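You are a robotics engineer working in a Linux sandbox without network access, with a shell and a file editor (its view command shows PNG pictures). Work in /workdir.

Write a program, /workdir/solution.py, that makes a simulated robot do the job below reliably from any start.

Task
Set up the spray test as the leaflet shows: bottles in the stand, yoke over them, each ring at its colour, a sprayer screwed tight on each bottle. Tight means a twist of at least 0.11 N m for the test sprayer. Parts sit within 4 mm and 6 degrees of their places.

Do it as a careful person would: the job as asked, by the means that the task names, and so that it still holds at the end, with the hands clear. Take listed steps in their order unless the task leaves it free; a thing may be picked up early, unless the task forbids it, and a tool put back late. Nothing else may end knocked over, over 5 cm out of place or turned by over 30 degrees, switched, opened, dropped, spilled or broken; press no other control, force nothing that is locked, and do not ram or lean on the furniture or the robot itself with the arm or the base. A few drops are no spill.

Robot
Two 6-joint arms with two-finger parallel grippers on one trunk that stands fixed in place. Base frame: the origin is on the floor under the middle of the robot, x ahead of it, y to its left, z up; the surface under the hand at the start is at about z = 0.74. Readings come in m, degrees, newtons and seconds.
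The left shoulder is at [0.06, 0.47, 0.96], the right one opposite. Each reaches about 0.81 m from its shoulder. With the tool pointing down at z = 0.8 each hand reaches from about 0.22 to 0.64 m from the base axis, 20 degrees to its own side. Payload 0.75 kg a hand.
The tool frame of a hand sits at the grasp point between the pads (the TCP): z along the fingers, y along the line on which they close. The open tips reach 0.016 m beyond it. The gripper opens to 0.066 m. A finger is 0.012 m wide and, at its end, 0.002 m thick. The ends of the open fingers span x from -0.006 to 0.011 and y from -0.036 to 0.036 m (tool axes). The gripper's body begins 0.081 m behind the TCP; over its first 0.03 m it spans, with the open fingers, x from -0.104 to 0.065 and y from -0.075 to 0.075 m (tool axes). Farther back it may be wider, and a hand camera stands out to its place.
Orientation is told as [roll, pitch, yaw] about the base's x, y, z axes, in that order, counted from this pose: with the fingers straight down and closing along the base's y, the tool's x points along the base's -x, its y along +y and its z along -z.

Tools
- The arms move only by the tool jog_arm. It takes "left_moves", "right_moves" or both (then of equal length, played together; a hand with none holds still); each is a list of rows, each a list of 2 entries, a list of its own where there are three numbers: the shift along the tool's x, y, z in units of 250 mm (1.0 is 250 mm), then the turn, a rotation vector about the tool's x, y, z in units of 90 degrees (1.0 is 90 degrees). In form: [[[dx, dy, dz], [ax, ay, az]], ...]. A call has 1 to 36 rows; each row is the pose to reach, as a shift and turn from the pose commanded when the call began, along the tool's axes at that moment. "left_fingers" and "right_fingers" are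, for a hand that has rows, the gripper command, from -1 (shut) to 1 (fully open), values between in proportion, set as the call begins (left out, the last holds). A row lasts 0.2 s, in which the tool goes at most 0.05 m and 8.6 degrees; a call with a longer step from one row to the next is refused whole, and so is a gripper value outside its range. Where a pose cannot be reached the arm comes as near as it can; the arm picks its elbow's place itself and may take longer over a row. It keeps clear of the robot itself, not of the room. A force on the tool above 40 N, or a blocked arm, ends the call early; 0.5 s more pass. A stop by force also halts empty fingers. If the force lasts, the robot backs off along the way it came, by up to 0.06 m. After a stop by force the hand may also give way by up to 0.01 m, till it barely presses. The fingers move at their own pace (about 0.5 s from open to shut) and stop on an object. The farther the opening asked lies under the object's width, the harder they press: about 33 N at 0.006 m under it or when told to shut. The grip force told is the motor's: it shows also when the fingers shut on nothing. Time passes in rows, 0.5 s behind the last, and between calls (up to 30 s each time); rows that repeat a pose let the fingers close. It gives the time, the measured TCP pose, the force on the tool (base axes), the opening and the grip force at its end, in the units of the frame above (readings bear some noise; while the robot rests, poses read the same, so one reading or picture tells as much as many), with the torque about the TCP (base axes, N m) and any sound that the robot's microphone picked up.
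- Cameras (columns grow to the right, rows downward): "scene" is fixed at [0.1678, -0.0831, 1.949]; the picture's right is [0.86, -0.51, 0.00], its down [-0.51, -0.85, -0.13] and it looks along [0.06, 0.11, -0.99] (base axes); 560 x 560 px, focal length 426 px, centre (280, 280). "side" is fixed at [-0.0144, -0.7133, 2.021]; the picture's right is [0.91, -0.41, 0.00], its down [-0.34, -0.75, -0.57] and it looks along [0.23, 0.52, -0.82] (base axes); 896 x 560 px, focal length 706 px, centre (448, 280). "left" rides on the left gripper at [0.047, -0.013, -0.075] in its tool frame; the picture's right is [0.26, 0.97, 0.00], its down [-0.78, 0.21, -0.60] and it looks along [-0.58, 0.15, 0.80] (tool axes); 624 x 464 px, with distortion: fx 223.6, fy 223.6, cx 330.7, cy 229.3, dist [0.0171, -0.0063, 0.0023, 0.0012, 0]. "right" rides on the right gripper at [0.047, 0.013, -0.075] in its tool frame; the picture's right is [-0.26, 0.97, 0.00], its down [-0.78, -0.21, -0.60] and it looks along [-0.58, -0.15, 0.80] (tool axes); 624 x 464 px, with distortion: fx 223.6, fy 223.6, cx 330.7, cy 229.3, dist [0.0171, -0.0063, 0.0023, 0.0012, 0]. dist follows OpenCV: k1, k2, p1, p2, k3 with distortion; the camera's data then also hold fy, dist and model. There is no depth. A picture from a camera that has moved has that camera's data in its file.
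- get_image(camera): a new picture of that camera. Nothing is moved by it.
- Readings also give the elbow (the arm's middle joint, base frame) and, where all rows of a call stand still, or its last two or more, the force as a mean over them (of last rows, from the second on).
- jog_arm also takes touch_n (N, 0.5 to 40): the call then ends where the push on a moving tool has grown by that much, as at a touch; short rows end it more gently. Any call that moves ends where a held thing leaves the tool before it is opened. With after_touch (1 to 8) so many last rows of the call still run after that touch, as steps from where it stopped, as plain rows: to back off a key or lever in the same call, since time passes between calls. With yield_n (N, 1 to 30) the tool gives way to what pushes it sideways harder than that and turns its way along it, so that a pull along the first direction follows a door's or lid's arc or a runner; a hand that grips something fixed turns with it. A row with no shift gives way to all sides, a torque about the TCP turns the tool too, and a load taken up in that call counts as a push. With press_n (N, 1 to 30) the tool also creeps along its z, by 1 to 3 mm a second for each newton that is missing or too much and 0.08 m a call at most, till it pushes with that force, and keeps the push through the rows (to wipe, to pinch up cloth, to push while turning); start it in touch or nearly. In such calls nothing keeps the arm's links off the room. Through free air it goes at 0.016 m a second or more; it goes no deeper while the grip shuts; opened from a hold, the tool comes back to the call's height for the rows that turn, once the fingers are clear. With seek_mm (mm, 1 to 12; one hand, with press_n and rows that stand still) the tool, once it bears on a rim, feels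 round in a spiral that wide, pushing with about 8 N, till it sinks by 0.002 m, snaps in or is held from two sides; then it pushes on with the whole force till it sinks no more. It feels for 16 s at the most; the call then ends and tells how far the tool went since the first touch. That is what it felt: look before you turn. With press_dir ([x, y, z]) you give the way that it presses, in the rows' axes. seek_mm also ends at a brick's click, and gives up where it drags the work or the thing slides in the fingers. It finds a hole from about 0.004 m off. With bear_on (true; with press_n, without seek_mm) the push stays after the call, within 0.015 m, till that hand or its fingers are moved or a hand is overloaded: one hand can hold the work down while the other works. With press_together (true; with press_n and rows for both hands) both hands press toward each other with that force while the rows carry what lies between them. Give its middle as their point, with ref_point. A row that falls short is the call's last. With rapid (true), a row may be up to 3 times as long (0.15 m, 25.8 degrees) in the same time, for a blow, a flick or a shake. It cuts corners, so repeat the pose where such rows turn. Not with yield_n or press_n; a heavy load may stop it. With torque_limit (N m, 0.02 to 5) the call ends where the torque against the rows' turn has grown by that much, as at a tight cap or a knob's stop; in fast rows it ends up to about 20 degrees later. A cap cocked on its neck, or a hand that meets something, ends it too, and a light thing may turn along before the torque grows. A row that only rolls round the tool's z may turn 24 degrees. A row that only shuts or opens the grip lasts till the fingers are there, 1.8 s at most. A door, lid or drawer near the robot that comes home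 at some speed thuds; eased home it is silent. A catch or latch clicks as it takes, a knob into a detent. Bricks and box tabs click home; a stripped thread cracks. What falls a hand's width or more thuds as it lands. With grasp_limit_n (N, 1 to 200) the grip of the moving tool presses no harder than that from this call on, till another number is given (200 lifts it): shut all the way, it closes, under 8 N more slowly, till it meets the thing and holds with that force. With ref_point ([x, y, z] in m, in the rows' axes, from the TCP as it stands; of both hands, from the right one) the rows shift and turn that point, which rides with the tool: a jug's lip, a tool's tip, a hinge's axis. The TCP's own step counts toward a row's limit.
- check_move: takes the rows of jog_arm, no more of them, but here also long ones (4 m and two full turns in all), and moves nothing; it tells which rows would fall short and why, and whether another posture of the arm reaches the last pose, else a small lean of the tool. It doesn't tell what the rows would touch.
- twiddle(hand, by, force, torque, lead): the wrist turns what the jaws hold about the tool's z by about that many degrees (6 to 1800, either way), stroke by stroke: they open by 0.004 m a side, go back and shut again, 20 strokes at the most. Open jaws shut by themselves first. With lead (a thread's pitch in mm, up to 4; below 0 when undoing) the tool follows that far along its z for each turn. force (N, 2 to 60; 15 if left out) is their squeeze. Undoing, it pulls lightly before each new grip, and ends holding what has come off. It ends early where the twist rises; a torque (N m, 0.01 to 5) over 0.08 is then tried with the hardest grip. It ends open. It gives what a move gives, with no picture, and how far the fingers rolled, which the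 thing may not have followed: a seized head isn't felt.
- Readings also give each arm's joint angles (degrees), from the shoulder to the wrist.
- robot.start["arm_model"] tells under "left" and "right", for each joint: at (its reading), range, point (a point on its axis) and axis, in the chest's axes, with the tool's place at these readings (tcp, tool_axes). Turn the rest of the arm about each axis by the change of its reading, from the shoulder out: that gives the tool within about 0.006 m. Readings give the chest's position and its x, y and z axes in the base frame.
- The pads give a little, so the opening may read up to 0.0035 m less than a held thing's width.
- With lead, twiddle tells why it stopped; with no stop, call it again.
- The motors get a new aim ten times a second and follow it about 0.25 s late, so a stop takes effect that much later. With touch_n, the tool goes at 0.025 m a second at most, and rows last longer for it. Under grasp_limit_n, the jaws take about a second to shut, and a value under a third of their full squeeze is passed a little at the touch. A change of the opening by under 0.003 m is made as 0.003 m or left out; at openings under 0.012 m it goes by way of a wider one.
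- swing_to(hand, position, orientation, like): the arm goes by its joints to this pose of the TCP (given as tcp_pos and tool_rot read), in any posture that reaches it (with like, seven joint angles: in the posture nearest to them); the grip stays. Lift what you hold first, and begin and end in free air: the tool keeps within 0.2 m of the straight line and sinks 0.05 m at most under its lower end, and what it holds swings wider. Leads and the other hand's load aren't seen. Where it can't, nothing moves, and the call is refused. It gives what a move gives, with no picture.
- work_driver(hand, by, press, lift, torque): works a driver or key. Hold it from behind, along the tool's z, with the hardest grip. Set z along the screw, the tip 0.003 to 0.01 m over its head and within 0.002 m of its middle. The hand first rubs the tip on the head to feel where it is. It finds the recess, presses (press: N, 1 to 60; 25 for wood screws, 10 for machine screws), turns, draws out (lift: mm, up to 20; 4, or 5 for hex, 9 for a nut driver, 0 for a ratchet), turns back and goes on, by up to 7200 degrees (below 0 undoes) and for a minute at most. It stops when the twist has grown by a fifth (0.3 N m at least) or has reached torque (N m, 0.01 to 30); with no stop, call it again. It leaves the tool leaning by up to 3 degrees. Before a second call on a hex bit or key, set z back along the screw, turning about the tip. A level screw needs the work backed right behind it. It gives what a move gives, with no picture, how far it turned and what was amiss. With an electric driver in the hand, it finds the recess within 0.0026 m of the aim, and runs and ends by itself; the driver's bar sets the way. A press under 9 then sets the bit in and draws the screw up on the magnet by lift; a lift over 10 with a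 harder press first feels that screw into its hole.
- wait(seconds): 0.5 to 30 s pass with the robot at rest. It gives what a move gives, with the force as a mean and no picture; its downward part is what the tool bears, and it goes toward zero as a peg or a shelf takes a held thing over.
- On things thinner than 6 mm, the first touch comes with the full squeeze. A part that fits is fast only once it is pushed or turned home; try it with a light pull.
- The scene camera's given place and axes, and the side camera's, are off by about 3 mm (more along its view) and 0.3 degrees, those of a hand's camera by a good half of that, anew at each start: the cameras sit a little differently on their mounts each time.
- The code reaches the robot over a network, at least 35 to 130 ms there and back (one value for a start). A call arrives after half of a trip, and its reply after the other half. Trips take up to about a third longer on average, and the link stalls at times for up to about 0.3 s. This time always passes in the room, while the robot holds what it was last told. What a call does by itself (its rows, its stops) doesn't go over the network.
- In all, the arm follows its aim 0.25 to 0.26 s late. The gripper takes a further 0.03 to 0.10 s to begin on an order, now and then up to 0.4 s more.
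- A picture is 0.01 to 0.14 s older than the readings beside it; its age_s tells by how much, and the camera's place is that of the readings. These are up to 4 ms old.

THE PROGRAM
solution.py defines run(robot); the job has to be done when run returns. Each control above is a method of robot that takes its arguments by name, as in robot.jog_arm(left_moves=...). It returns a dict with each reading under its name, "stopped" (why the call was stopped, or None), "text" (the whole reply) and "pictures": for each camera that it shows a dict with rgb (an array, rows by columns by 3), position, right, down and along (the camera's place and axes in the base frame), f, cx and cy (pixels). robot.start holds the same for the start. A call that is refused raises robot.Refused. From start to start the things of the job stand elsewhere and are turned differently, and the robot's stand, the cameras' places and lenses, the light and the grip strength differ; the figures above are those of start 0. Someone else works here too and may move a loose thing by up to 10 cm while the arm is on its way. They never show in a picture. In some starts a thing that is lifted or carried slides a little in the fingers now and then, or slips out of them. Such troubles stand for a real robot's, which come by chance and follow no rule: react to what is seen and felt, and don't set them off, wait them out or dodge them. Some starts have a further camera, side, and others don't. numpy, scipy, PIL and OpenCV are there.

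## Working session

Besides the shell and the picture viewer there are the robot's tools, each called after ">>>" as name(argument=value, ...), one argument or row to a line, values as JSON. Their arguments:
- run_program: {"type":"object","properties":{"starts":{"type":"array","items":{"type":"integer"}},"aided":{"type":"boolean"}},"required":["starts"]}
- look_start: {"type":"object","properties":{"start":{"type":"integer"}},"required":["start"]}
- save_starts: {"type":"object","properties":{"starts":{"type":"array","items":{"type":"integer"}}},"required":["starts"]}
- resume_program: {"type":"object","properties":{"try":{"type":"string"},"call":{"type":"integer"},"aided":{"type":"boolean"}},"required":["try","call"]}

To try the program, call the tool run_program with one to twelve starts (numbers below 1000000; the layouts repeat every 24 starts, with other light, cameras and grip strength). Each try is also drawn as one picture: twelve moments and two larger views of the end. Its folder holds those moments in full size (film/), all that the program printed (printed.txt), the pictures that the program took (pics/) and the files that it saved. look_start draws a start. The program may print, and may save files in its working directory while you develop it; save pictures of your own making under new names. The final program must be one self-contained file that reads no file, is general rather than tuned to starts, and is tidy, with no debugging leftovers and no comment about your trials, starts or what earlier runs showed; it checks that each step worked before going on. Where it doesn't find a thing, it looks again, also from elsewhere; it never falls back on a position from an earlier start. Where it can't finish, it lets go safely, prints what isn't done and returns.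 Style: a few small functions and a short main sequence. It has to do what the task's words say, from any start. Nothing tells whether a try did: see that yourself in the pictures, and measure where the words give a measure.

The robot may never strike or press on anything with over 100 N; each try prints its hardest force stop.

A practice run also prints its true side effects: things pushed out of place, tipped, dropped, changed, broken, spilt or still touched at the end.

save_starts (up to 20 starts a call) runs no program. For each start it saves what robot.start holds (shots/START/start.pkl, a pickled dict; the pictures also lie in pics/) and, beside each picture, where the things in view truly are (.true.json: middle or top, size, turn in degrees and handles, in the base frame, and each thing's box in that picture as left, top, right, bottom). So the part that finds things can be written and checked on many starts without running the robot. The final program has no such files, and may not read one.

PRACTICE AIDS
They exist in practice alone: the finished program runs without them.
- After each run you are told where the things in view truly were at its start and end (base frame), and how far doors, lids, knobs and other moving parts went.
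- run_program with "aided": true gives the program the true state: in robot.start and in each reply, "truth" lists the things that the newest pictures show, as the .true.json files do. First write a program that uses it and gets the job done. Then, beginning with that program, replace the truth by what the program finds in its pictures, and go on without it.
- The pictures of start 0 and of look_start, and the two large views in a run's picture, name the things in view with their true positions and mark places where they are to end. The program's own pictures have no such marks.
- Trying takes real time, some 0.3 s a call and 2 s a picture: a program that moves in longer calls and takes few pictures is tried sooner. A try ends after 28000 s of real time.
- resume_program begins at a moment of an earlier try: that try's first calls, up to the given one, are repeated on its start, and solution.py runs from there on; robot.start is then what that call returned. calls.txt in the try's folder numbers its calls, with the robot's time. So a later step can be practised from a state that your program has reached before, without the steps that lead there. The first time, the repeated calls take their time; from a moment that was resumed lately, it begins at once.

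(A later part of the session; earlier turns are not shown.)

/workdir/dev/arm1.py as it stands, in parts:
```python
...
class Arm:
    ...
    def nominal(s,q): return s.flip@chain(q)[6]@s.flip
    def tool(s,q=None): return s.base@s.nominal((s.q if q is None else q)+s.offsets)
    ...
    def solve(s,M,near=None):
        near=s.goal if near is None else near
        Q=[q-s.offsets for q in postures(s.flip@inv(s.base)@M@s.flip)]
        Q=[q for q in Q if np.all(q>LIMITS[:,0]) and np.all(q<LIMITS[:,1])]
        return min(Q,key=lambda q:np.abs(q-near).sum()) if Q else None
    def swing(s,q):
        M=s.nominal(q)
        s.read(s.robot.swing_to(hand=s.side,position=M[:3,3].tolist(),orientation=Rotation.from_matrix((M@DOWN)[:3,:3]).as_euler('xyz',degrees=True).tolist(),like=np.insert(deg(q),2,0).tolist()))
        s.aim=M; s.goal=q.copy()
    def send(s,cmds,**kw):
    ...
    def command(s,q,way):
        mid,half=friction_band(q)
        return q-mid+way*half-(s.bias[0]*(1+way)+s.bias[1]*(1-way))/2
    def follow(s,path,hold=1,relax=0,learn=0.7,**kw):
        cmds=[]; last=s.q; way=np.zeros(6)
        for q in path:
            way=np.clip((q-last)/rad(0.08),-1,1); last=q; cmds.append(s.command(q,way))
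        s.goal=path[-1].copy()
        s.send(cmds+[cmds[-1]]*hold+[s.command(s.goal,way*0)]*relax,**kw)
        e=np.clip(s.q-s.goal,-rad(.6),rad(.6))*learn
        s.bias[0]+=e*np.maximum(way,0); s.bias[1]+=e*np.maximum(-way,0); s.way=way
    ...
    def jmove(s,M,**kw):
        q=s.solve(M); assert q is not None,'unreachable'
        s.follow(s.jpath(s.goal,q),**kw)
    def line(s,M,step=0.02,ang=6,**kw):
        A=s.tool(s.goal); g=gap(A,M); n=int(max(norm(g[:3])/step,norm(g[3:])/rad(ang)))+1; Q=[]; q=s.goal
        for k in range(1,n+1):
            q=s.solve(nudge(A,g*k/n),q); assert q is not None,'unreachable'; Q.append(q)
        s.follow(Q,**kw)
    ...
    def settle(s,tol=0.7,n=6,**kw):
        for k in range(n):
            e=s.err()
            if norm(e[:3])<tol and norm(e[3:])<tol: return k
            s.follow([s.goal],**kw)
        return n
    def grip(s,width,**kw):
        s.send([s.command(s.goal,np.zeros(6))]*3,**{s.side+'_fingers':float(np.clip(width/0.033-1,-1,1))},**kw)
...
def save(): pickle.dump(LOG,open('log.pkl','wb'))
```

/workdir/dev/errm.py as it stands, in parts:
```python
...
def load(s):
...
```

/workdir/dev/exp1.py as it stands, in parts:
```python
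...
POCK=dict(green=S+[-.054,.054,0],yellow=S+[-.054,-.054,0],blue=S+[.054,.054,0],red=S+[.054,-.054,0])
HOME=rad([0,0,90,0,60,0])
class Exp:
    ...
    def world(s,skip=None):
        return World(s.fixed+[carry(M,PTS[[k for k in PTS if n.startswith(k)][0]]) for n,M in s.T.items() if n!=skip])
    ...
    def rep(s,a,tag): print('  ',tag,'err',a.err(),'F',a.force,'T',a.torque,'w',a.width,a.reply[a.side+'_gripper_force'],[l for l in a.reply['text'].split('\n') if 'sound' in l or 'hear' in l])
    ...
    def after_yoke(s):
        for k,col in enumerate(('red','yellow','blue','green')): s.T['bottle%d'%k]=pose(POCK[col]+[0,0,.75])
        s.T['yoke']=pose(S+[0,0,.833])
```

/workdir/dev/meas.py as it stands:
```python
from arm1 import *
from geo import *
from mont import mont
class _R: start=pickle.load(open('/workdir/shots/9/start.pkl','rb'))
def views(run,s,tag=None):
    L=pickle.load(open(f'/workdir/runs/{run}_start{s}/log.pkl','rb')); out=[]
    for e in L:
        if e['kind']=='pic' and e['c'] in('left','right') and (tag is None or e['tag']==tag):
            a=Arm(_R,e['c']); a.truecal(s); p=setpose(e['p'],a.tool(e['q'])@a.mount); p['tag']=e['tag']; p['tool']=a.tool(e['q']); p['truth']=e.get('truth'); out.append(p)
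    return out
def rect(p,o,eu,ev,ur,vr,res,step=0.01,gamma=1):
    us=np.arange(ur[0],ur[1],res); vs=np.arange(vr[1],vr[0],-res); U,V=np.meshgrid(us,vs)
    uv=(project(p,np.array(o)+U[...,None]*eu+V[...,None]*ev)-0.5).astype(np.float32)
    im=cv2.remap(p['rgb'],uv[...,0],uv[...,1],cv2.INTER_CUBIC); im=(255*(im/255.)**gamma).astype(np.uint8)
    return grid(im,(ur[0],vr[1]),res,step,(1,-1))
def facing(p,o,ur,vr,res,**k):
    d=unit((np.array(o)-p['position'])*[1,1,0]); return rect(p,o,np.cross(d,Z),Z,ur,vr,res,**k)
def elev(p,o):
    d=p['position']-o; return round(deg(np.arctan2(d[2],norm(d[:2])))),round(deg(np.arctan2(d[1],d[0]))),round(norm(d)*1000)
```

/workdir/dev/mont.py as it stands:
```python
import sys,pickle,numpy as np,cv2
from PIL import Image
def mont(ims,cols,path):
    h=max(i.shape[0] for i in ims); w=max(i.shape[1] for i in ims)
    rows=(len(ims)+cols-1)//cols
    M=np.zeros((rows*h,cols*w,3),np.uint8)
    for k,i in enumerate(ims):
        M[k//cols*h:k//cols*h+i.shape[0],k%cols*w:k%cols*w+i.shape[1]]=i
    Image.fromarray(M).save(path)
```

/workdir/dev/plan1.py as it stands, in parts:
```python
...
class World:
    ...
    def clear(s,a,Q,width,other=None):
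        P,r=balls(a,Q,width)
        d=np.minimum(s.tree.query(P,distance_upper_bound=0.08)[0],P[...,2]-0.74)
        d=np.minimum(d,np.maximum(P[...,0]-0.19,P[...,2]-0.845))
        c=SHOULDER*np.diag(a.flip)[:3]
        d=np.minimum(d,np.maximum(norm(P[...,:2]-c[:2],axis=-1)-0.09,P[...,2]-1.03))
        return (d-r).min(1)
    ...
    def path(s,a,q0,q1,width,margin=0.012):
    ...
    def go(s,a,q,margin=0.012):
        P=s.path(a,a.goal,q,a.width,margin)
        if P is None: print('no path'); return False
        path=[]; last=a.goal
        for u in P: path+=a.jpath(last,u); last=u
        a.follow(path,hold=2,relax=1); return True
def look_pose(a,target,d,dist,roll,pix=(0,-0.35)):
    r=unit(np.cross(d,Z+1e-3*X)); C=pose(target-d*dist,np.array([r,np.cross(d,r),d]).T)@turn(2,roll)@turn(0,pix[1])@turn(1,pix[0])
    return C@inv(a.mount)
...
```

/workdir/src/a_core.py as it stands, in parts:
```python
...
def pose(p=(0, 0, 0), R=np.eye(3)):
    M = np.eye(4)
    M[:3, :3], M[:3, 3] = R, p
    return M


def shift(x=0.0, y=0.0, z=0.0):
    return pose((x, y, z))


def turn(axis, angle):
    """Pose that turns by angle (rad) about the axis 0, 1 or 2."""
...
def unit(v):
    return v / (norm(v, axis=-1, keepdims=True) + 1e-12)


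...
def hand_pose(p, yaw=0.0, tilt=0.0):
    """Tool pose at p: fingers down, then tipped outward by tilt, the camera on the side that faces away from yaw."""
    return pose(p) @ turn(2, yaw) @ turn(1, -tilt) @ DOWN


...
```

```bash
cd /workdir/dev; grep -E "grasp|shut|press|truth" ../runs/013_start9/printed.txt | cut -c1-150; tail -3 ../runs/013_start9/calls.txt | cut -c1-200; cat > /tmp/a.py <<'E'
import sys,glob; sys.path.insert(0,'/workdir/dev')
from meas import *
V=views('013',9); print([p['tag'] for p in V])
mont([V[k]['rgb'] for k in(0,2,3,12,15,16,18,19,20)],3,'/workdir/tmp/a.png')
E
python /tmp/a.py
```

```text
ring blue grasp (30, 255, 3.141592653589793, np.float64(0.004389809603418938), np.float64(0.004189410398506305))
   shut err [-0.72 -1.05 -0.38 -0.15  0.16  0.05] F [ 0.3 -1.1  0.9] T [ 0.07 -0.02  0.  ] w 0.036 23.0 []
   press err [-0.54  0.51 -1.3   0.16  0.1  -0.04] F [1.  2.1 5.8] T [-0.09  0.17  0.02] w 0.036 22.6 []
   truth blue lane ring [0.444, 0.084, 0.844] 79.0 0
ring green grasp (10, 15, 0, np.float64(0.0029103301253266558), np.float64(0.002457049273444174))
   shut err [-0.32  0.96 -0.45  0.2   0.05 -0.04] F [0.8 1.8 0. ] T [ 0.01 -0.01  0.02] w 0.0357 22.9 []
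   press err [ 0.55 -0.2   0.09  0.06 -0.29 -0.16] F [2.  4.3 7.6] T [-0.15 -0.09  0.  ] w 0.0357 23.1 []
   truth green lane ring [0.338, 0.083, 0.844] -24.0 0
ring red grasp (10, 180, 3.141592653589793, np.float64(0.0037785710136613595), np.float64(0.003701142854230378))
   shut err [-0.23 -1.32 -0.32 -0.1   0.06 -0.15] F [-0.9 -2.2 -0.3] T [ 0.02 -0.06  0.02] w 0.036 22.9 []
   press err [ 0.8   1.03 -1.27  0.22 -0.23 -0.03] F [-2.5 -2.8  1.2] T [-0.07  0.07  0.  ] w 0.0363 23.4 []
   truth red lane ring [0.445, -0.025, 0.844] -174.0 0
ring yellow grasp (0, 0, 0, np.float64(0.0034999999999996353), np.float64(0.003550426506369888))
   shut err [-0.38  0.2  -0.21  0.07  0.03  0.29] F [-0.8  1.5 -0.3] T [-0.02  0.02  0.01] w 0.036 23.3 []
   press err [-0.04 -0.21 -0.34 -0.12 -0.02  0.21] F [-0.7 -0.7  2. ] T [ 0.01 -0.06 -0.02] w 0.036 23.2 []
   truth yellow lane ring [0.337, -0.024, 0.844] -32.0 0
   shut err [-0.13 -0.39  0.4  -0.1  -0.07  0.26] F [-1.2 -0.3  0.5] T [ 0.07 -0.09 -0.03] w 0.0264 22.9 []
255 369.1 s jog_arm
256 370.4 s jog_arm
257 370.4 s get_image
['pre ring blue', 'shut ring blue', 'held ring blue', 'over ring blue', 'pre ring green', 'shut ring green', 'held ring green', 'over ring green', 'pre ring red', 'shut ring red', 'held ring red', 'over ring red', 'pre ring yellow', 'shut ring yellow', 'held ring yellow', 'over ring yellow', 'pre sprayer', 'shut sprayer', 'held sprayer', 'over', 'on']
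```

View /workdir/tmp/a.png

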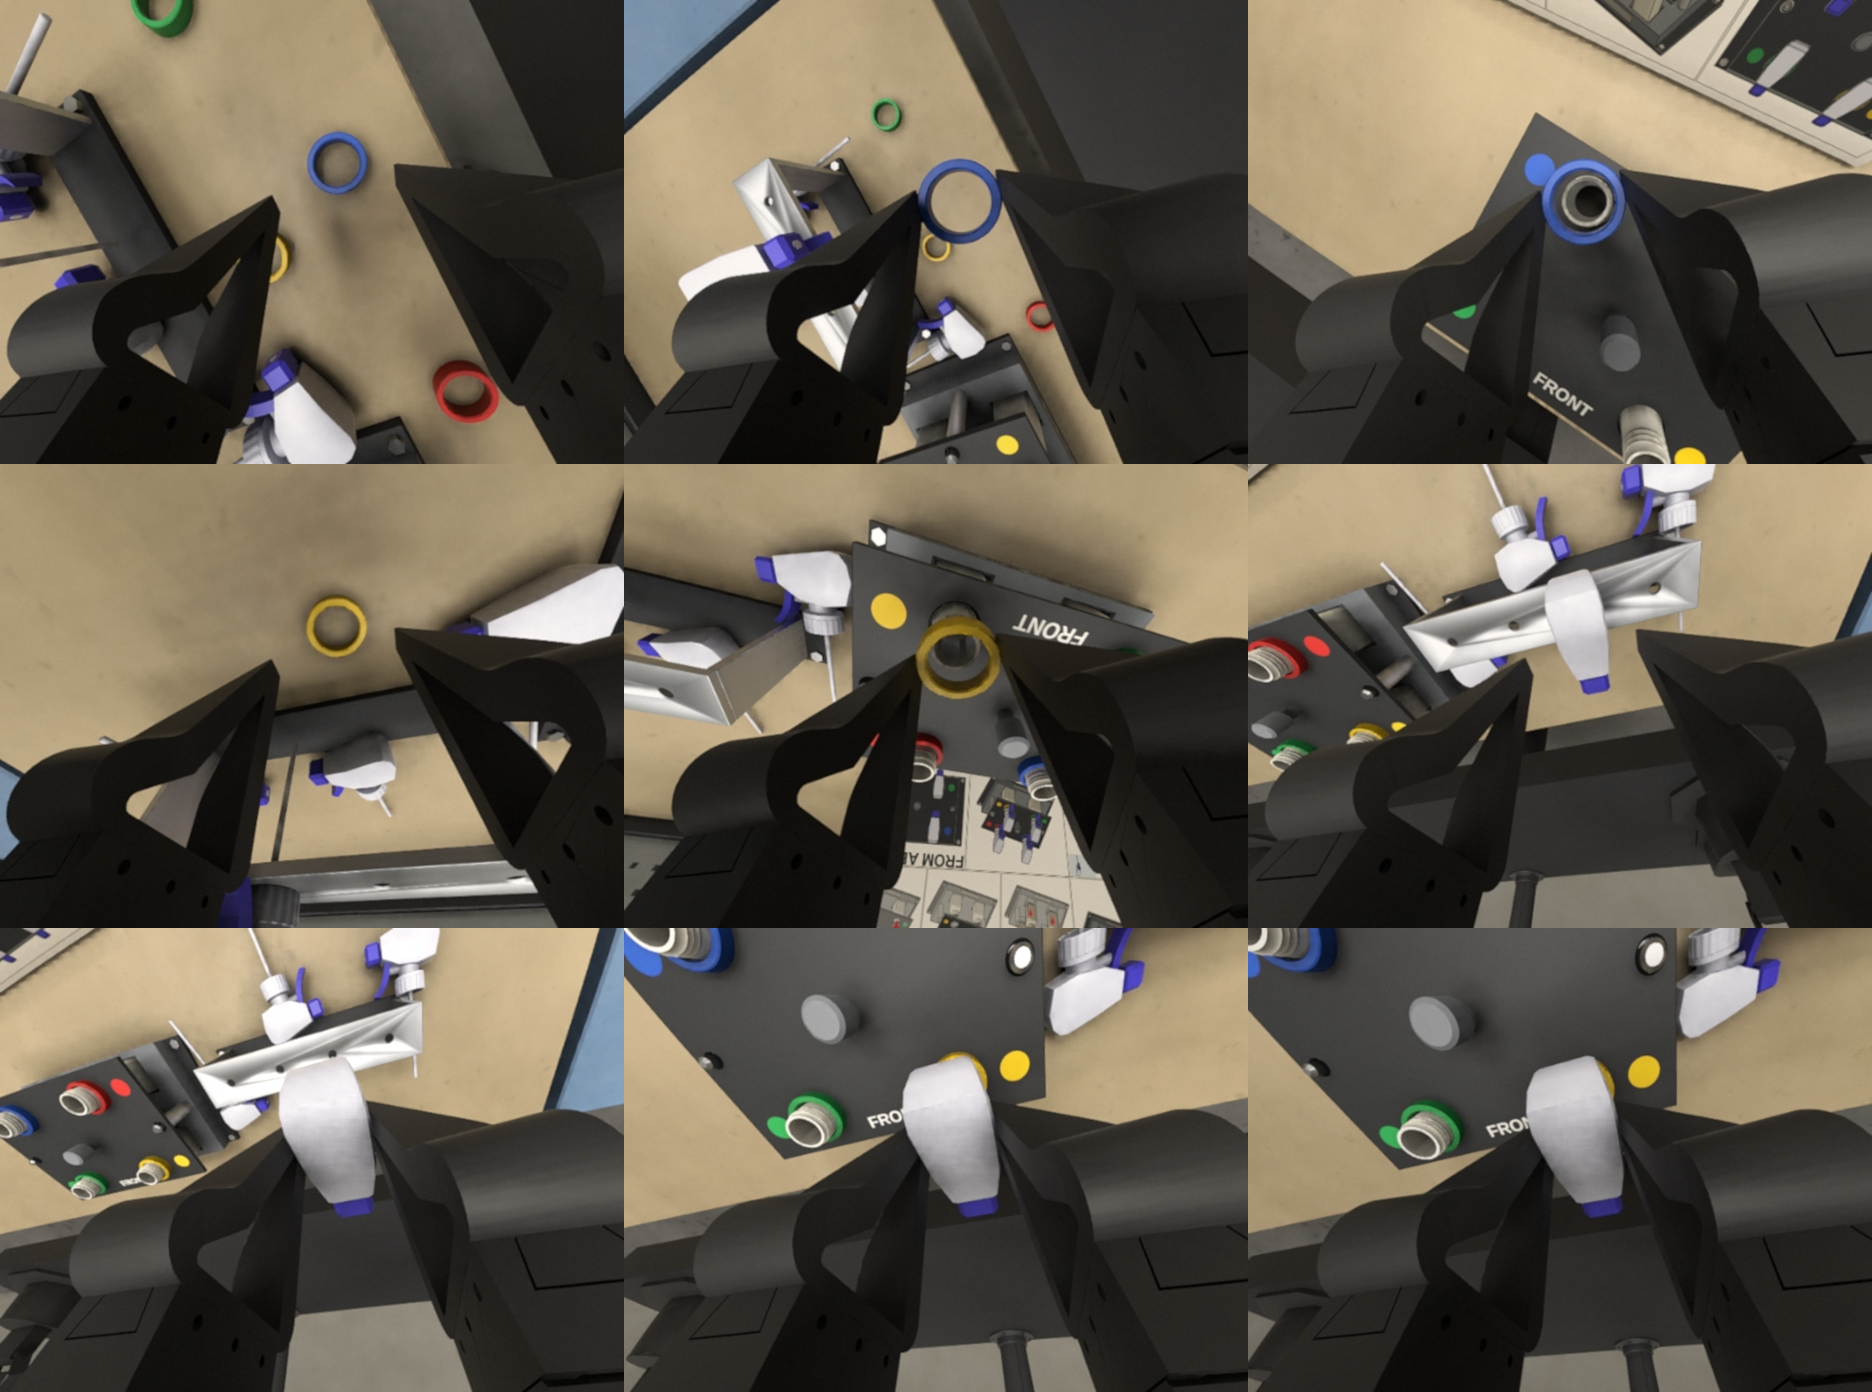

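```bash
cd /workdir/dev; cat > ../solution.py <<'E'
import sys; sys.path.insert(0,'/workdir/dev')
from exp1 import *
def run(robot):
    robot.start=robot.wait(seconds=.5)
    e=Exp(robot); L,R=e.L,e.R; e.after_yoke()
    try:
        G=hand_pose((0,0,.050),0); g=pose(POCK['yellow']+[0,0,.864])@turn(2,np.pi)
        J=[x for x in pickle.load(open('/workdir/runs/013_start9/log.pkl','rb')) if x['kind']=='jog'][-1]
        R.aim=R.nominal(J['c']); c=J['c'].copy(); print(deg(c))
        L.swing(L.solve(hand_pose((0.3,0.5,1.1))))
        W=e.world(); cand=[]; rng=np.random.default_rng(0)
        for roll in np.arange(0,6.3,.2):
            q=L.solve(look_pose(L,POCK['yellow']+[0,0,.865],unit(np.array([.5,-1,-.25])),.21,roll),HOME)
            if q is not None and W.clear(L,[q],.066)[0]>.01: cand.append(q)
        if cand: W.go(L,min(cand,key=lambda q:np.abs(q-HOME).sum()))
        L.pic(tag='watch')
        a=0
        while c[5]<rad(160):
            c[5]+=rad(15); a+=15; R.send([c,c]); M=R.tool()
            print(a,'lag %.2f'%deg(R.q[5]-c[5]),'p',(M[:3,3]-g[:3,3]-[0,0,.05])*1000,'F',R.force,'T',R.torque,R.width,[l for l in R.reply['text'].split('\n') if 'sound' in l])
            if a%45==0:
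                p=L.pic(tag='watch'); print([(t['centre'],t['yaw'],t['tilt']) for t in LOG[-1]['truth'] if 'sprayer' in t['name'] and t['centre'][2]>.8])
            if abs(R.torque[2])>.35: break
        print(R.reply['text'])
    finally: save()
E
```

```text
(no output)
```

>>> resume_program(
  try="013_start9",
  call=256,
  aided=true,
)

```text
start 9: the program ran to its end; ended at 401 s after 29 calls; force stops 0; side effects: sr sprayer is still touched; picture: runs/014_start9/film.png
truly, at the start (base frame, m): neck yoke middle [0.445, 0.327, 0.76], turned -96.0 degrees; square test bottle middle [0.355, 0.538, 0.797], turned -4.0 degrees; blue lane ring middle [0.262, -0.277, 0.745], turned -71.0 degrees; square test bottle middle [0.257, 0.374, 0.797], turned 176.0 degrees; red lane ring middle [0.256, -0.108, 0.745], turned -117.0 degrees; square test bottle middle [0.298, 0.303, 0.797], turned -94.0 degrees; green lane ring middle [0.313, -0.422, 0.745], turned -84.0 degrees; square test bottle middle [0.261, 0.228, 0.797], turned 180.0 degrees; yellow lane ring middle [0.335, -0.247, 0.745], turned -62.0 degrees; test sprayer middle [0.413, -0.138, 0.765], turned -161.0 degrees; test sprayer middle [0.512, -0.255, 0.754], turned 0.0 degrees; test sprayer middle [0.413, -0.303, 0.837], turned -90.0 degrees; test sprayer middle [0.43, -0.395, 0.771], turned 11.0 degrees
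truly, at the end (base frame, m): neck yoke middle [0.391, 0.03, 0.853], turned -90.0 degrees; square test bottle middle [0.337, 0.084, 0.807], turned -90.0 degrees; blue lane ring middle [0.444, 0.085, 0.844], turned 79.0 degrees; square test bottle middle [0.444, 0.084, 0.807], turned 180.0 degrees; red lane ring middle [0.445, -0.025, 0.844], turned -176.0 degrees; square test bottle middle [0.337, -0.024, 0.807], turned -90.0 degrees; green lane ring middle [0.337, 0.085, 0.844], turned -19.0 degrees; square test bottle middle [0.445, -0.024, 0.807], turned 179.0 degrees; yellow lane ring middle [0.337, -0.023, 0.844], turned -33.0 degrees; test sprayer middle [0.413, -0.138, 0.765], turned -161.0 degrees; test sprayer middle [0.512, -0.255, 0.754], turned 0.0 degrees; test sprayer middle [0.335, -0.031, 0.838], turned -15.0 degrees; test sprayer middle [0.43, -0.395, 0.771], turned 11.0 degrees; leaflet middle [0.669, 0.127, 0.873], turned -85.0 degrees
.16 -0.01  0.04] 0.0264 []
45 lag -0.64 p [ 1.44 -0.25 -8.21] F [-3.2 -5.5  4.5] T [-0.01 -0.18  0.05] 0.0264 []
[([0.332, -0.018, 0.84], -135.0, 1)]
60 lag -0.47 p [ 1.34 -0.34 -8.41] F [-0.8 -3.2  9.2] T [-0.28  0.03  0.04] 0.0264 []
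75 lag -0.50 p [ 1.15 -0.15 -8.51] F [-0.6 -2.5  8.4] T [-0.24  0.09 -0.02] 0.0264 []
90 lag -0.33 p [ 1.15 -0.12 -8.61] F [-1.  -1.7  8.8] T [-0.33  0.09  0.04] 0.0264 []
[([0.337, -0.015, 0.84], -180.0, 1)]
105 lag -0.44 p [ 1.06 -0.31 -8.62] F [-0.3 -1.2  6.3] T [-0.21  0.11  0.06] 0.0264 []
120 lag -0.24 p [ 1.07 -0.1  -8.82] F [-1.5 -2.7  8.2] T [-0.24  0.11  0.04] 0.0264 []
135 lag -0.33 p [ 1.05 -0.23 -8.82] F [-0.7 -2.2  7. ] T [-0.28  0.1   0.02] 0.0264 []
[([0.343, -0.018, 0.84], 135.0, 1)]
150 lag -0.21 p [ 1.07  0.2  -9.12] F [-0.4  0.6 13.2] T [-0.31  0.02  0.02] 0.0264 []
165 lag -0.62 p [ 1.05 -0.03 -9.13] F [ 0.2 -0.3  9. ] T [-0.3   0.07  0.04] 0.0264 []
180 lag -0.18 p [ 0.76 -0.05 -9.22] F [-0.5 -1.4  5.5] T [-0.25  0.09  0.01] 0.0264 []
[([0.345, -0.023, 0.839], 90.0, 1)]
195 lag -0.49 p [ 0.67 -0.13 -9.41] F [-1.2 -1.5  5.4] T [-0.35  0.03  0.04] 0.0264 []
210 lag -0.19 p [ 0.56  0.06 -9.63] F [-1.8 -0.9  6.2] T [-0.32  0.12  0.02] 0.0264 []
225 lag -0.49 p [ 0.36  0.16 -9.73] F [-1.2 -2.3  5.8] T [-0.26  0.07  0.05] 0.0264 []
[([0.343, -0.029, 0.839], 45.0, 1)]
240 lag -0.28 p [  0.07   0.6  -10.13] F [0.6 0.9 6.2] T [-0.24  0.03  0.08] 0.0264 []
255 lag -0.45 p [  0.15   0.48 -10.23] F [0.7 0.6 4. ] T [-0.16  0.08  0.05] 0.0264 []
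270 lag -0.46 p [  0.24   0.28 -10.33] F [0.4 1.  4.8] T [-0.2   0.03  0.03] 0.0264 []
[([0.337, -0.031, 0.838], 0.0, 1)]
285 lag -0.42 p [  0.34   0.27 -10.55] F [0.3 0.9 4.2] T [-0.17  0.1   0.02] 0.0264 []
clock: 400.8
left_tcp_pos: [0.2941, 0.0886, 0.9141]
left_tool_rot: [26.3, -55.6, -91.0]
left_ft_force: [0.7, -0.3, -0.1]
left_ft_torque: [-0.01, 0.03, -0.02]
left_gripper_width: 0.0403
left_gripper_force: 0.0
left_joint angles: [57.5, 6.1, 0.0, 136.0, -6.2, -21.6, -12.5]
left_elbow: [0.109, 0.3929, 1.252]
right_tcp_pos: [0.3335, -0.0199, 0.9066]
right_tool_rot: [-1.3, 2.0, -107.0]
right_ft_force: [0.3, 0.9, 4.2]
right_ft_torque: [-0.17, 0.1, 0.02]
right_gripper_width: 0.0264
right_gripper_force: 23.4
right_joint angles: [58.1, 36.7, 0.0, 64.7, 1.8, 77.0, 164.6]
right_elbow: [0.18, -0.277, 1.1649]
right joints allow a turn about the tool's z of: [10.0, -340.0]
chest position: [-0.0003, 0.0001, 0.9599]
chest axes: [[1.0, 0.0, 0.0001], [0.0, 1.0, 0.0], [-0.0001, 0.0, 1.0]]
```

```bash
cd /workdir; head -30 runs/014_start9/printed.txt | cut -c1-170; tail -2 runs/014_start9/calls.txt
```

```text
[  58.02   36.33   64.67    1.77   76.9  -119.95]
15 lag -0.52 p [ 1.17  0.19 -7.94] F [ 0.1 -3.6  8.2] T [-0.18 -0.05  0.04] 0.0264 []
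30 lag -0.42 p [ 1.45  0.06 -8.12] F [-1.1 -2.7  6. ] T [-0.16 -0.01  0.04] 0.0264 []
45 lag -0.64 p [ 1.44 -0.25 -8.21] F [-3.2 -5.5  4.5] T [-0.01 -0.18  0.05] 0.0264 []
[([0.332, -0.018, 0.84], -135.0, 1)]
60 lag -0.47 p [ 1.34 -0.34 -8.41] F [-0.8 -3.2  9.2] T [-0.28  0.03  0.04] 0.0264 []
75 lag -0.50 p [ 1.15 -0.15 -8.51] F [-0.6 -2.5  8.4] T [-0.24  0.09 -0.02] 0.0264 []
90 lag -0.33 p [ 1.15 -0.12 -8.61] F [-1.  -1.7  8.8] T [-0.33  0.09  0.04] 0.0264 []
[([0.337, -0.015, 0.84], -180.0, 1)]
105 lag -0.44 p [ 1.06 -0.31 -8.62] F [-0.3 -1.2  6.3] T [-0.21  0.11  0.06] 0.0264 []
120 lag -0.24 p [ 1.07 -0.1  -8.82] F [-1.5 -2.7  8.2] T [-0.24  0.11  0.04] 0.0264 []
135 lag -0.33 p [ 1.05 -0.23 -8.82] F [-0.7 -2.2  7. ] T [-0.28  0.1   0.02] 0.0264 []
[([0.343, -0.018, 0.84], 135.0, 1)]
150 lag -0.21 p [ 1.07  0.2  -9.12] F [-0.4  0.6 13.2] T [-0.31  0.02  0.02] 0.0264 []
165 lag -0.62 p [ 1.05 -0.03 -9.13] F [ 0.2 -0.3  9. ] T [-0.3   0.07  0.04] 0.0264 []
180 lag -0.18 p [ 0.76 -0.05 -9.22] F [-0.5 -1.4  5.5] T [-0.25  0.09  0.01] 0.0264 []
[([0.345, -0.023, 0.839], 90.0, 1)]
195 lag -0.49 p [ 0.67 -0.13 -9.41] F [-1.2 -1.5  5.4] T [-0.35  0.03  0.04] 0.0264 []
210 lag -0.19 p [ 0.56  0.06 -9.63] F [-1.8 -0.9  6.2] T [-0.32  0.12  0.02] 0.0264 []
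225 lag -0.49 p [ 0.36  0.16 -9.73] F [-1.2 -2.3  5.8] T [-0.26  0.07  0.05] 0.0264 []
[([0.343, -0.029, 0.839], 45.0, 1)]
240 lag -0.28 p [  0.07   0.6  -10.13] F [0.6 0.9 6.2] T [-0.24  0.03  0.08] 0.0264 []
255 lag -0.45 p [  0.15   0.48 -10.23] F [0.7 0.6 4. ] T [-0.16  0.08  0.05] 0.0264 []
270 lag -0.46 p [  0.24   0.28 -10.33] F [0.4 1.  4.8] T [-0.2   0.03  0.03] 0.0264 []
[([0.337, -0.031, 0.838], 0.0, 1)]
285 lag -0.42 p [  0.34   0.27 -10.55] F [0.3 0.9 4.2] T [-0.17  0.1   0.02] 0.0264 []
clock: 400.8
left_tcp_pos: [0.2941, 0.0886, 0.9141]
left_tool_rot: [26.3, -55.6, -91.0]
left_ft_force: [0.7, -0.3, -0.1]
284 399.6 s get_image
285 400.8 s jog_arm
```

```bash
cd /workdir/dev; cat > ../solution.py <<'E'
import sys; sys.path.insert(0,'/workdir/dev')
from exp1 import *
def run(robot):
    robot.start=robot.wait(seconds=.5)
    e=Exp(robot); L,R=e.L,e.R; e.after_yoke()
    def tr():
        p=L.pic(tag='watch'); print([(t['centre'],t['yaw'],t['tilt']) for t in LOG[-1]['truth'] if ('sprayer' in t['name'] or 'bottle' in t['name']) and norm(np.array(t['centre'][:2])-POCK['yellow'][:2])<.02])
    try:
        G=hand_pose((0,0,.050),0); g=pose(POCK['yellow']+[0,0,.864])
        J=[x for x in pickle.load(open('/workdir/runs/014_start9/log.pkl','rb')) if x['kind']=='jog'][-1]
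        R.aim=R.nominal(J['c']); a=285
        for stroke in range(4):
            R.goal=R.q.copy(); M=R.tool(); M[:2,3]=POCK['yellow'][:2]
            R.grip(.05); tr(); R.line(shift(z=.04)@M); M=M@turn(2,-np.pi); R.jmove(shift(z=.04)@M); R.line(M,step=.01,hold=2,relax=1); R.settle(n=2,hold=2,relax=1); R.grip(0)
            c=R.command(R.goal,np.zeros(6)); tight=0
            for k in range(100):
                step=3 if tight else 10
                if c[5]+rad(step)>rad(166): break
                c[5]+=rad(step); a+=step; R.send([c,c]); M=R.tool()
                print(a,'lag %.2f'%deg(R.q[5]-c[5]),'p',(M[:3,3]-g[:3,3]-[0,0,.05])*1000,'F',R.force,'T',R.torque,R.width,[l for l in R.reply['text'].split('\n')[19:] if 'chest' not in l and 'allow' not in l])
                if R.torque[2]>.1: tight=1; tr()
                if tight and k>45: break
            if tight: break
        R.goal=R.q.copy(); R.grip(.05); tr(); R.line(shift(z=.06)@R.tool()); tr()
    finally: save()
E
```

```text
(no output)
```

>>> resume_program(
  try="014_start9",
  call=285,
  aided=true,
)

```text
start 9: the program ran to its end; ended at 448 s after 49 calls; force stops 0; side effects: none; picture: runs/015_start9/film.png
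truly, at the start (base frame, m): neck yoke middle [0.445, 0.327, 0.76], turned -96.0 degrees; square test bottle middle [0.355, 0.538, 0.797], turned -4.0 degrees; blue lane ring middle [0.262, -0.277, 0.745], turned -71.0 degrees; square test bottle middle [0.257, 0.374, 0.797], turned 176.0 degrees; red lane ring middle [0.256, -0.108, 0.745], turned -117.0 degrees; square test bottle middle [0.298, 0.303, 0.797], turned -94.0 degrees; green lane ring middle [0.313, -0.422, 0.745], turned -84.0 degrees; square test bottle middle [0.261, 0.228, 0.797], turned 180.0 degrees; yellow lane ring middle [0.335, -0.247, 0.745], turned -62.0 degrees; test sprayer middle [0.413, -0.138, 0.765], turned -161.0 degrees; test sprayer middle [0.512, -0.255, 0.754], turned 0.0 degrees; test sprayer middle [0.413, -0.303, 0.837], turned -90.0 degrees; test sprayer middle [0.43, -0.395, 0.771], turned 11.0 degrees
truly, at the end (base frame, m): neck yoke middle [0.391, 0.03, 0.853], turned -90.0 degrees; square test bottle middle [0.337, 0.084, 0.807], turned -90.0 degrees; blue lane ring middle [0.444, 0.085, 0.844], turned 79.0 degrees; square test bottle middle [0.444, 0.084, 0.807], turned 180.0 degrees; red lane ring middle [0.445, -0.024, 0.844], turned -176.0 degrees; square test bottle middle [0.336, -0.024, 0.807], turned -90.0 degrees; green lane ring middle [0.337, 0.085, 0.844], turned -19.0 degrees; square test bottle middle [0.445, -0.024, 0.807], turned 179.0 degrees; yellow lane ring middle [0.336, -0.024, 0.844], turned -32.0 degrees; test sprayer middle [0.413, -0.138, 0.765], turned -161.0 degrees; test sprayer middle [0.512, -0.255, 0.754], turned 0.0 degrees; test sprayer middle [0.336, -0.017, 0.837], turned 179.0 degrees; test sprayer middle [0.43, -0.395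, 0.771], turned 11.0 degrees; leaflet middle [0.669, 0.127, 0.873], turned -85.0 degrees
 0.01  0.02] 0.0264 []
375 lag -0.30 p [ -0.46  -0.46 -11.02] F [-0.2 -1.8  0.2] T [-0.08 -0.01  0.06] 0.0264 []
385 lag -0.24 p [ -0.44  -0.55 -10.92] F [ 0.2 -0.3  0.3] T [-0.16  0.07  0.  ] 0.0264 []
395 lag -0.15 p [ -0.44  -0.55 -10.82] F [-0.5 -1.4  1.1] T [-0.13  0.04  0.03] 0.0264 []
405 lag -0.25 p [ -0.55  -0.67 -10.82] F [0.3 0.2 0.2] T [-0.14  0.09  0.04] 0.0264 []
415 lag -0.41 p [ -0.56  -0.68 -10.73] F [ 0.2 -0.2 -0.4] T [-0.17  0.07  0.03] 0.0264 []
425 lag -0.41 p [ -0.66  -0.68 -10.73] F [-0.9 -1.6 -0.7] T [-0.12  0.09  0.02] 0.0264 []
435 lag -0.71 p [ -0.95  -0.67 -10.92] F [-1.2 -1.6  0.6] T [-0.1   0.06  0.12] 0.0264 []
[([0.336, -0.024, 0.809], -93.0, 0), ([0.334, -0.017, 0.839], -164.0, 0)]
438 lag -1.01 p [ -0.95  -0.66 -10.82] F [-0.8 -1.1  0.8] T [-0.11  0.07  0.12] 0.0264 []
[([0.336, -0.024, 0.809], -93.0, 0), ([0.334, -0.017, 0.839], -167.0, 0)]
441 lag -0.81 p [ -1.03  -0.65 -10.82] F [-0.4 -1.5 -0.9] T [-0.07  0.04  0.18] 0.0264 []
[([0.336, -0.024, 0.809], -93.0, 0), ([0.335, -0.017, 0.839], -170.0, 0)]
444 lag -0.91 p [ -1.03  -0.64 -10.72] F [-0.5 -1.4 -0.6] T [-0.06  0.05  0.17] 0.0264 []
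[([0.336, -0.024, 0.809], -93.0, 0), ([0.335, -0.017, 0.839], -173.0, 0)]
447 lag -1.41 p [ -1.01  -0.61 -10.71] F [-1.3 -0.4  0.6] T [-0.07  0.04  0.2 ] 0.0264 []
[([0.336, -0.024, 0.809], -93.0, 0), ([0.335, -0.017, 0.839], -175.0, 0)]
450 lag -1.30 p [ -1.02  -0.54 -10.62] F [-0.6  0.2 -0.1] T [-0.06  0.08  0.24] 0.0264 []
[([0.336, -0.024, 0.809], -93.0, 0), ([0.336, -0.017, 0.839], -178.0, 0)]
453 lag -1.22 p [ -1.03  -0.54 -10.63] F [-0.7 -0.7  0. ] T [-0.07  0.11  0.24] 0.0264 []
[([0.336, -0.024, 0.809], -93.0, 0), ([0.336, -0.017, 0.839], 179.0, 0)]
456 lag -2.01 p [ -1.02  -0.52 -10.52] F [-0.7 -1.   0.2] T [-0.05  0.05  0.41] 0.0264 []
[([0.336, -0.024, 0.809], -93.0, 0), ([0.337, -0.017, 0.839], 177.0, 0)]
459 lag -2.72 p [ -1.02  -0.42 -10.42] F [ 0.7 -0.4 -0.4] T [-0.03  0.04  0.68] 0.0267 []
[([0.336, -0.024, 0.809], -93.0, 0), ([0.337, -0.017, 0.839], 177.0, 0)]
462 lag -2.78 p [ -1.24  -0.16 -10.42] F [ 0.9 -0.3  0.2] T [0.01 0.04 0.64] 0.0273 []
[([0.336, -0.024, 0.81], -93.0, 0), ([0.337, -0.017, 0.839], 177.0, 0)]
465 lag -2.97 p [ -1.53   0.14 -10.42] F [ 0.6  1.1 -0.4] T [-0.06  0.11  0.7 ] 0.0279 []
[([0.336, -0.024, 0.81], -93.0, 0), ([0.336, -0.017, 0.839], 176.0, 0)]
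[([0.336, -0.024, 0.807], -90.0, 0), ([0.336, -0.017, 0.837], 179.0, 0)]
[([0.336, -0.024, 0.807], -90.0, 0), ([0.336, -0.017, 0.837], 179.0, 0)]
```

```bash
cd /workdir; cat runs/015_start9/printed.txt | cut -c1-150| head -90; tail -2 runs/015_start9/calls.txt
```

```text
[([0.337, -0.023, 0.807], -90.0, 0), ([0.335, -0.03, 0.838], -15.0, 0)]
295 lag -0.40 p [ -0.55   0.05 -11.32] F [2.4 3.  0.8] T [-0.15  0.13  0.06] 0.0264 []
305 lag -0.41 p [ -0.55  -0.03 -11.32] F [ 2.   3.  -0.4] T [-0.09  0.06  0.02] 0.0264 []
315 lag -0.61 p [ -0.45  -0.02 -11.73] F [2.  1.5 0.6] T [-0.13  0.05  0.03] 0.0264 []
325 lag -0.30 p [ -0.45  -0.23 -11.83] F [ 0.7  2.6 -0.3] T [-0.04  0.06  0.02] 0.0264 []
335 lag -0.30 p [ -0.45  -0.33 -11.81] F [ 0.9  1.8 -0.9] T [-0.08  0.02  0.06] 0.0264 []
345 lag -0.48 p [ -0.44  -0.42 -11.71] F [ 0.3 -1.2 -0.5] T [-0.09  0.03  0.02] 0.0264 []
355 lag -0.37 p [ -0.35  -0.44 -11.61] F [ 0.8 -0.9  0.5] T [-0.09  0.04  0.04] 0.0264 []
365 lag -0.52 p [ -0.45  -0.34 -11.21] F [-0.9 -1.3  0.6] T [-0.1   0.01  0.02] 0.0264 []
375 lag -0.30 p [ -0.46  -0.46 -11.02] F [-0.2 -1.8  0.2] T [-0.08 -0.01  0.06] 0.0264 []
385 lag -0.24 p [ -0.44  -0.55 -10.92] F [ 0.2 -0.3  0.3] T [-0.16  0.07  0.  ] 0.0264 []
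395 lag -0.15 p [ -0.44  -0.55 -10.82] F [-0.5 -1.4  1.1] T [-0.13  0.04  0.03] 0.0264 []
405 lag -0.25 p [ -0.55  -0.67 -10.82] F [0.3 0.2 0.2] T [-0.14  0.09  0.04] 0.0264 []
415 lag -0.41 p [ -0.56  -0.68 -10.73] F [ 0.2 -0.2 -0.4] T [-0.17  0.07  0.03] 0.0264 []
425 lag -0.41 p [ -0.66  -0.68 -10.73] F [-0.9 -1.6 -0.7] T [-0.12  0.09  0.02] 0.0264 []
435 lag -0.71 p [ -0.95  -0.67 -10.92] F [-1.2 -1.6  0.6] T [-0.1   0.06  0.12] 0.0264 []
[([0.336, -0.024, 0.809], -93.0, 0), ([0.334, -0.017, 0.839], -164.0, 0)]
438 lag -1.01 p [ -0.95  -0.66 -10.82] F [-0.8 -1.1  0.8] T [-0.11  0.07  0.12] 0.0264 []
[([0.336, -0.024, 0.809], -93.0, 0), ([0.334, -0.017, 0.839], -167.0, 0)]
441 lag -0.81 p [ -1.03  -0.65 -10.82] F [-0.4 -1.5 -0.9] T [-0.07  0.04  0.18] 0.0264 []
[([0.336, -0.024, 0.809], -93.0, 0), ([0.335, -0.017, 0.839], -170.0, 0)]
444 lag -0.91 p [ -1.03  -0.64 -10.72] F [-0.5 -1.4 -0.6] T [-0.06  0.05  0.17] 0.0264 []
[([0.336, -0.024, 0.809], -93.0, 0), ([0.335, -0.017, 0.839], -173.0, 0)]
447 lag -1.41 p [ -1.01  -0.61 -10.71] F [-1.3 -0.4  0.6] T [-0.07  0.04  0.2 ] 0.0264 []
[([0.336, -0.024, 0.809], -93.0, 0), ([0.335, -0.017, 0.839], -175.0, 0)]
450 lag -1.30 p [ -1.02  -0.54 -10.62] F [-0.6  0.2 -0.1] T [-0.06  0.08  0.24] 0.0264 []
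[([0.336, -0.024, 0.809], -93.0, 0), ([0.336, -0.017, 0.839], -178.0, 0)]
453 lag -1.22 p [ -1.03  -0.54 -10.63] F [-0.7 -0.7  0. ] T [-0.07  0.11  0.24] 0.0264 []
[([0.336, -0.024, 0.809], -93.0, 0), ([0.336, -0.017, 0.839], 179.0, 0)]
456 lag -2.01 p [ -1.02  -0.52 -10.52] F [-0.7 -1.   0.2] T [-0.05  0.05  0.41] 0.0264 []
[([0.336, -0.024, 0.809], -93.0, 0), ([0.337, -0.017, 0.839], 177.0, 0)]
459 lag -2.72 p [ -1.02  -0.42 -10.42] F [ 0.7 -0.4 -0.4] T [-0.03  0.04  0.68] 0.0267 []
[([0.336, -0.024, 0.809], -93.0, 0), ([0.337, -0.017, 0.839], 177.0, 0)]
462 lag -2.78 p [ -1.24  -0.16 -10.42] F [ 0.9 -0.3  0.2] T [0.01 0.04 0.64] 0.0273 []
[([0.336, -0.024, 0.81], -93.0, 0), ([0.337, -0.017, 0.839], 177.0, 0)]
465 lag -2.97 p [ -1.53   0.14 -10.42] F [ 0.6  1.1 -0.4] T [-0.06  0.11  0.7 ] 0.0279 []
[([0.336, -0.024, 0.81], -93.0, 0), ([0.336, -0.017, 0.839], 176.0, 0)]
[([0.336, -0.024, 0.807], -90.0, 0), ([0.336, -0.017, 0.837], 179.0, 0)]
[([0.336, -0.024, 0.807], -90.0, 0), ([0.336, -0.017, 0.837], 179.0, 0)]
333 448.3 s jog_arm
334 448.4 s get_image
```

```bash
cd /workdir/dev
grep -n "get_image" ../runs/013_start9/calls.txt | tail -6; cat > ../solution.py <<'E'
import sys; sys.path.insert(0,'/workdir/dev')
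from exp1 import *
def run(robot):
    robot.start=robot.wait(seconds=.5)
    e=Exp(robot); L,R=e.L,e.R; e.after_yoke()
    def tr(tag=''):
        p=L.pic(tag='watch'); print(tag,[(t['centre'],t['yaw'],t['tilt']) for t in LOG[-1]['truth'] if ('sprayer' in t['name'] or 'bottle' in t['name']) and norm(np.array(t['centre'][:2])-POCK['yellow'][:2])<.02],[l for l in R.reply['text'].split('\n')[19:] if 'chest' not in l and 'allow' not in l])
    try:
        L.swing(L.solve(hand_pose((0.3,0.5,1.1)))); R.swing(R.q)
        W=e.world(); cand=[]
        for roll in np.arange(0,6.3,.2):
            q=L.solve(look_pose(L,POCK['yellow']+[0,0,.865],unit(np.array([.5,-1,-.25])),.24,roll),HOME)
            if q is not None and W.clear(L,[q],.066)[0]>.01: cand.append(q)
        W.go(L,min(cand,key=lambda q:np.abs(q-HOME).sum()))
        G=hand_pose((0,0,.050),0); a0=rad(130); g=pose(POCK['yellow']+[0,0,.856])@turn(2,a0)
        R.jmove(shift(z=.11)@g@G)
        for z in (.08,.04,.02,.012,.006,.002):
            R.line(shift(z=z)@g@G,hold=2); e.rep(R,'z %.3f'%z)
        R.grip(.05); tr('released'); R.grip(0); tr('regripped')
        for z in (.005,.012,.03):
            R.line(shift(z=z)@g@G,hold=2,learn=0); e.rep(R,'z %.3f'%z); tr()
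        for z in (.012,.004,0,-.003):
            R.line(shift(z=z)@g@G,hold=2,learn=0); e.rep(R,'z %.3f'%z)
        tr('pressed')
        for z in (.005,.012,.03):
            R.line(shift(z=z)@g@G,hold=2,learn=0); e.rep(R,'z %.3f'%z); tr()
        for z in (.012,.004,0.001):
            R.line(shift(z=z)@g@G,hold=2,learn=0); e.rep(R,'z %.3f'%z)
        R.grip(.05); R.line(shift(z=.05)@g@G); R.grip(0); tr('left alone')
        def crank(a,z=0): return hand_pose(POCK['yellow']+[.038*np.cos(a),.038*np.sin(a),.856+.040+z],rad(58),rad(25))@shift(z=-.014)
        a=a0+rad(35); R.jmove(crank(a,.04)); R.line(crank(a))
        for k in range(30):
            n=6 if k<7 else 1
            R.follow([R.solve(crank(a-rad(10 if n>1 else 5)*i)) for i in range(1,n+1)],hold=2,learn=0); a-=rad(10 if n>1 else 5)*n
            t=np.array([np.sin(a),-np.cos(a),0]); print('a %.0f turned %.0f lag %.1f F %.1f'%(deg(a),deg(a0-a),-R.err()[:3]@t,-R.force@t),end=' '); tr()
            if -R.err()[:3]@t>7: break
        R.line(crank(a+rad(25))); R.line(crank(a+rad(25),.05)); tr('end')
    finally: save()
E
```

```text
228:228 329.3 s get_image
232:232 341.3 s get_image
237:237 347.0 s get_image
240:240 350.5 s get_image
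251:251 364.4 s get_image
257:257 370.4 s get_image
```

>>> resume_program(
  try="013_start9",
  call=239,
  aided=true,
)

```text
start 9: the program ran to its end; ended at 445 s after 104 calls; force stops 1, the hardest at 70 N; side effects: none; picture: runs/016_start9/film.png
truly, at the start (base frame, m): neck yoke middle [0.445, 0.327, 0.76], turned -96.0 degrees; square test bottle middle [0.355, 0.538, 0.797], turned -4.0 degrees; blue lane ring middle [0.262, -0.277, 0.745], turned -71.0 degrees; square test bottle middle [0.257, 0.374, 0.797], turned 176.0 degrees; red lane ring middle [0.256, -0.108, 0.745], turned -117.0 degrees; square test bottle middle [0.298, 0.303, 0.797], turned -94.0 degrees; green lane ring middle [0.313, -0.422, 0.745], turned -84.0 degrees; square test bottle middle [0.261, 0.228, 0.797], turned 180.0 degrees; yellow lane ring middle [0.335, -0.247, 0.745], turned -62.0 degrees; test sprayer middle [0.413, -0.138, 0.765], turned -161.0 degrees; test sprayer middle [0.512, -0.255, 0.754], turned 0.0 degrees; test sprayer middle [0.413, -0.303, 0.837], turned -90.0 degrees; test sprayer middle [0.43, -0.395, 0.771], turned 11.0 degrees
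truly, at the end (base frame, m): neck yoke middle [0.37, -0.521, 0.768], turned 78.0 degrees; square test bottle middle [0.336, 0.084, 0.807], turned -90.0 degrees; blue lane ring middle [0.533, 0.054, 0.759], turned -83.0 degrees; square test bottle middle [0.371, -0.039, 0.796], turned -110.0 degrees; red lane ring middle [0.535, -0.045, 0.745], turned -71.0 degrees; square test bottle middle [0.543, -0.358, 0.762], turned -132.0 degrees; green lane ring middle [0.509, -0.081, 0.745], turned -83.0 degrees; square test bottle middle [0.445, -0.024, 0.807], turned 179.0 degrees; yellow lane ring middle [0.278, -0.054, 0.745], turned -140.0 degrees; test sprayer middle [0.413, -0.138, 0.765], turned -161.0 degrees; test sprayer middle [0.512, -0.255, 0.754], turned 0.0 degrees; test sprayer middle [0.415, -0.307, 0.846], turned -65.0 degrees; test sprayer middle [0.474, -0.428, 0.754], turned -147.0 degrees; leaflet middle [0.669, 0.127, 0.873], turned -85.0 degrees
5 -0.01 -0.01] F [-1.9 -3.  -0.3] T [0.   0.01 0.02] w 0.0 18.3 []
left alone [] ['stops so far: 1, the hardest at 70 N']
a 105 turned 25 lag -0.7 F 2.1  [] ['stops so far: 1, the hardest at 70 N']
a 45 turned 85 lag -0.1 F 1.2  [] ['stops so far: 1, the hardest at 70 N']
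a -15 turned 145 lag -0.6 F 4.9  [] ['stops so far: 1, the hardest at 70 N']
a -75 turned 205 lag -0.1 F 3.1  [] ['stops so far: 1, the hardest at 70 N']
a -135 turned 265 lag -0.2 F 0.9  [] ['stops so far: 1, the hardest at 70 N']
a -195 turned 325 lag -0.4 F 4.1  [] ['stops so far: 1, the hardest at 70 N']
a -255 turned 385 lag -0.2 F 3.2  [] ['stops so far: 1, the hardest at 70 N']
a -260 turned 390 lag -0.5 F 2.5  [] ['stops so far: 1, the hardest at 70 N']
a -265 turned 395 lag -1.3 F 2.3  [] ['stops so far: 1, the hardest at 70 N']
a -270 turned 400 lag -0.7 F 2.8  [] ['stops so far: 1, the hardest at 70 N']
a -275 turned 405 lag -0.5 F 1.6  [] ['stops so far: 1, the hardest at 70 N']
a -280 turned 410 lag -0.5 F 1.8  [] ['stops so far: 1, the hardest at 70 N']
a -285 turned 415 lag 0.5 F 0.3  [] ['stops so far: 1, the hardest at 70 N']
a -290 turned 420 lag -0.2 F 0.6  [] ['stops so far: 1, the hardest at 70 N']
a -295 turned 425 lag -0.1 F 0.5  [] ['stops so far: 1, the hardest at 70 N']
a -300 turned 430 lag -0.4 F 0.6  [] ['stops so far: 1, the hardest at 70 N']
a -305 turned 435 lag -0.2 F -0.0  [] ['stops so far: 1, the hardest at 70 N']
a -310 turned 440 lag 0.1 F 0.1  [] ['stops so far: 1, the hardest at 70 N']
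a -315 turned 445 lag -0.0 F 1.7  [] ['stops so far: 1, the hardest at 70 N']
a -320 turned 450 lag -0.0 F 1.6  [] ['stops so far: 1, the hardest at 70 N']
a -325 turned 455 lag 0.0 F 0.4  [] ['stops so far: 1, the hardest at 70 N']
a -330 turned 460 lag -0.4 F 3.1  [] ['stops so far: 1, the hardest at 70 N']
a -335 turned 465 lag -0.0 F 3.0  [] ['stops so far: 1, the hardest at 70 N']
a -340 turned 470 lag -0.2 F 3.7  [] ['stops so far: 1, the hardest at 70 N']
a -345 turned 475 lag -0.2 F 3.4  [] ['stops so far: 1, the hardest at 70 N']
a -350 turned 480 lag -0.3 F 3.4  [] ['stops so far: 1, the hardest at 70 N']
a -355 turned 485 lag -0.5 F 4.2  [] ['stops so far: 1, the hardest at 70 N']
a -360 turned 490 lag -0.1 F 5.0  [] ['stops so far: 1, the hardest at 70 N']
a -365 turned 495 lag -1.0 F 4.6  [] ['stops so far: 1, the hardest at 70 N']
a -370 turned 500 lag 0.2 F 4.9  [] ['stops so far: 1, the hardest at 70 N']
end [] ['stops so far: 1, the hardest at 70 N']
```

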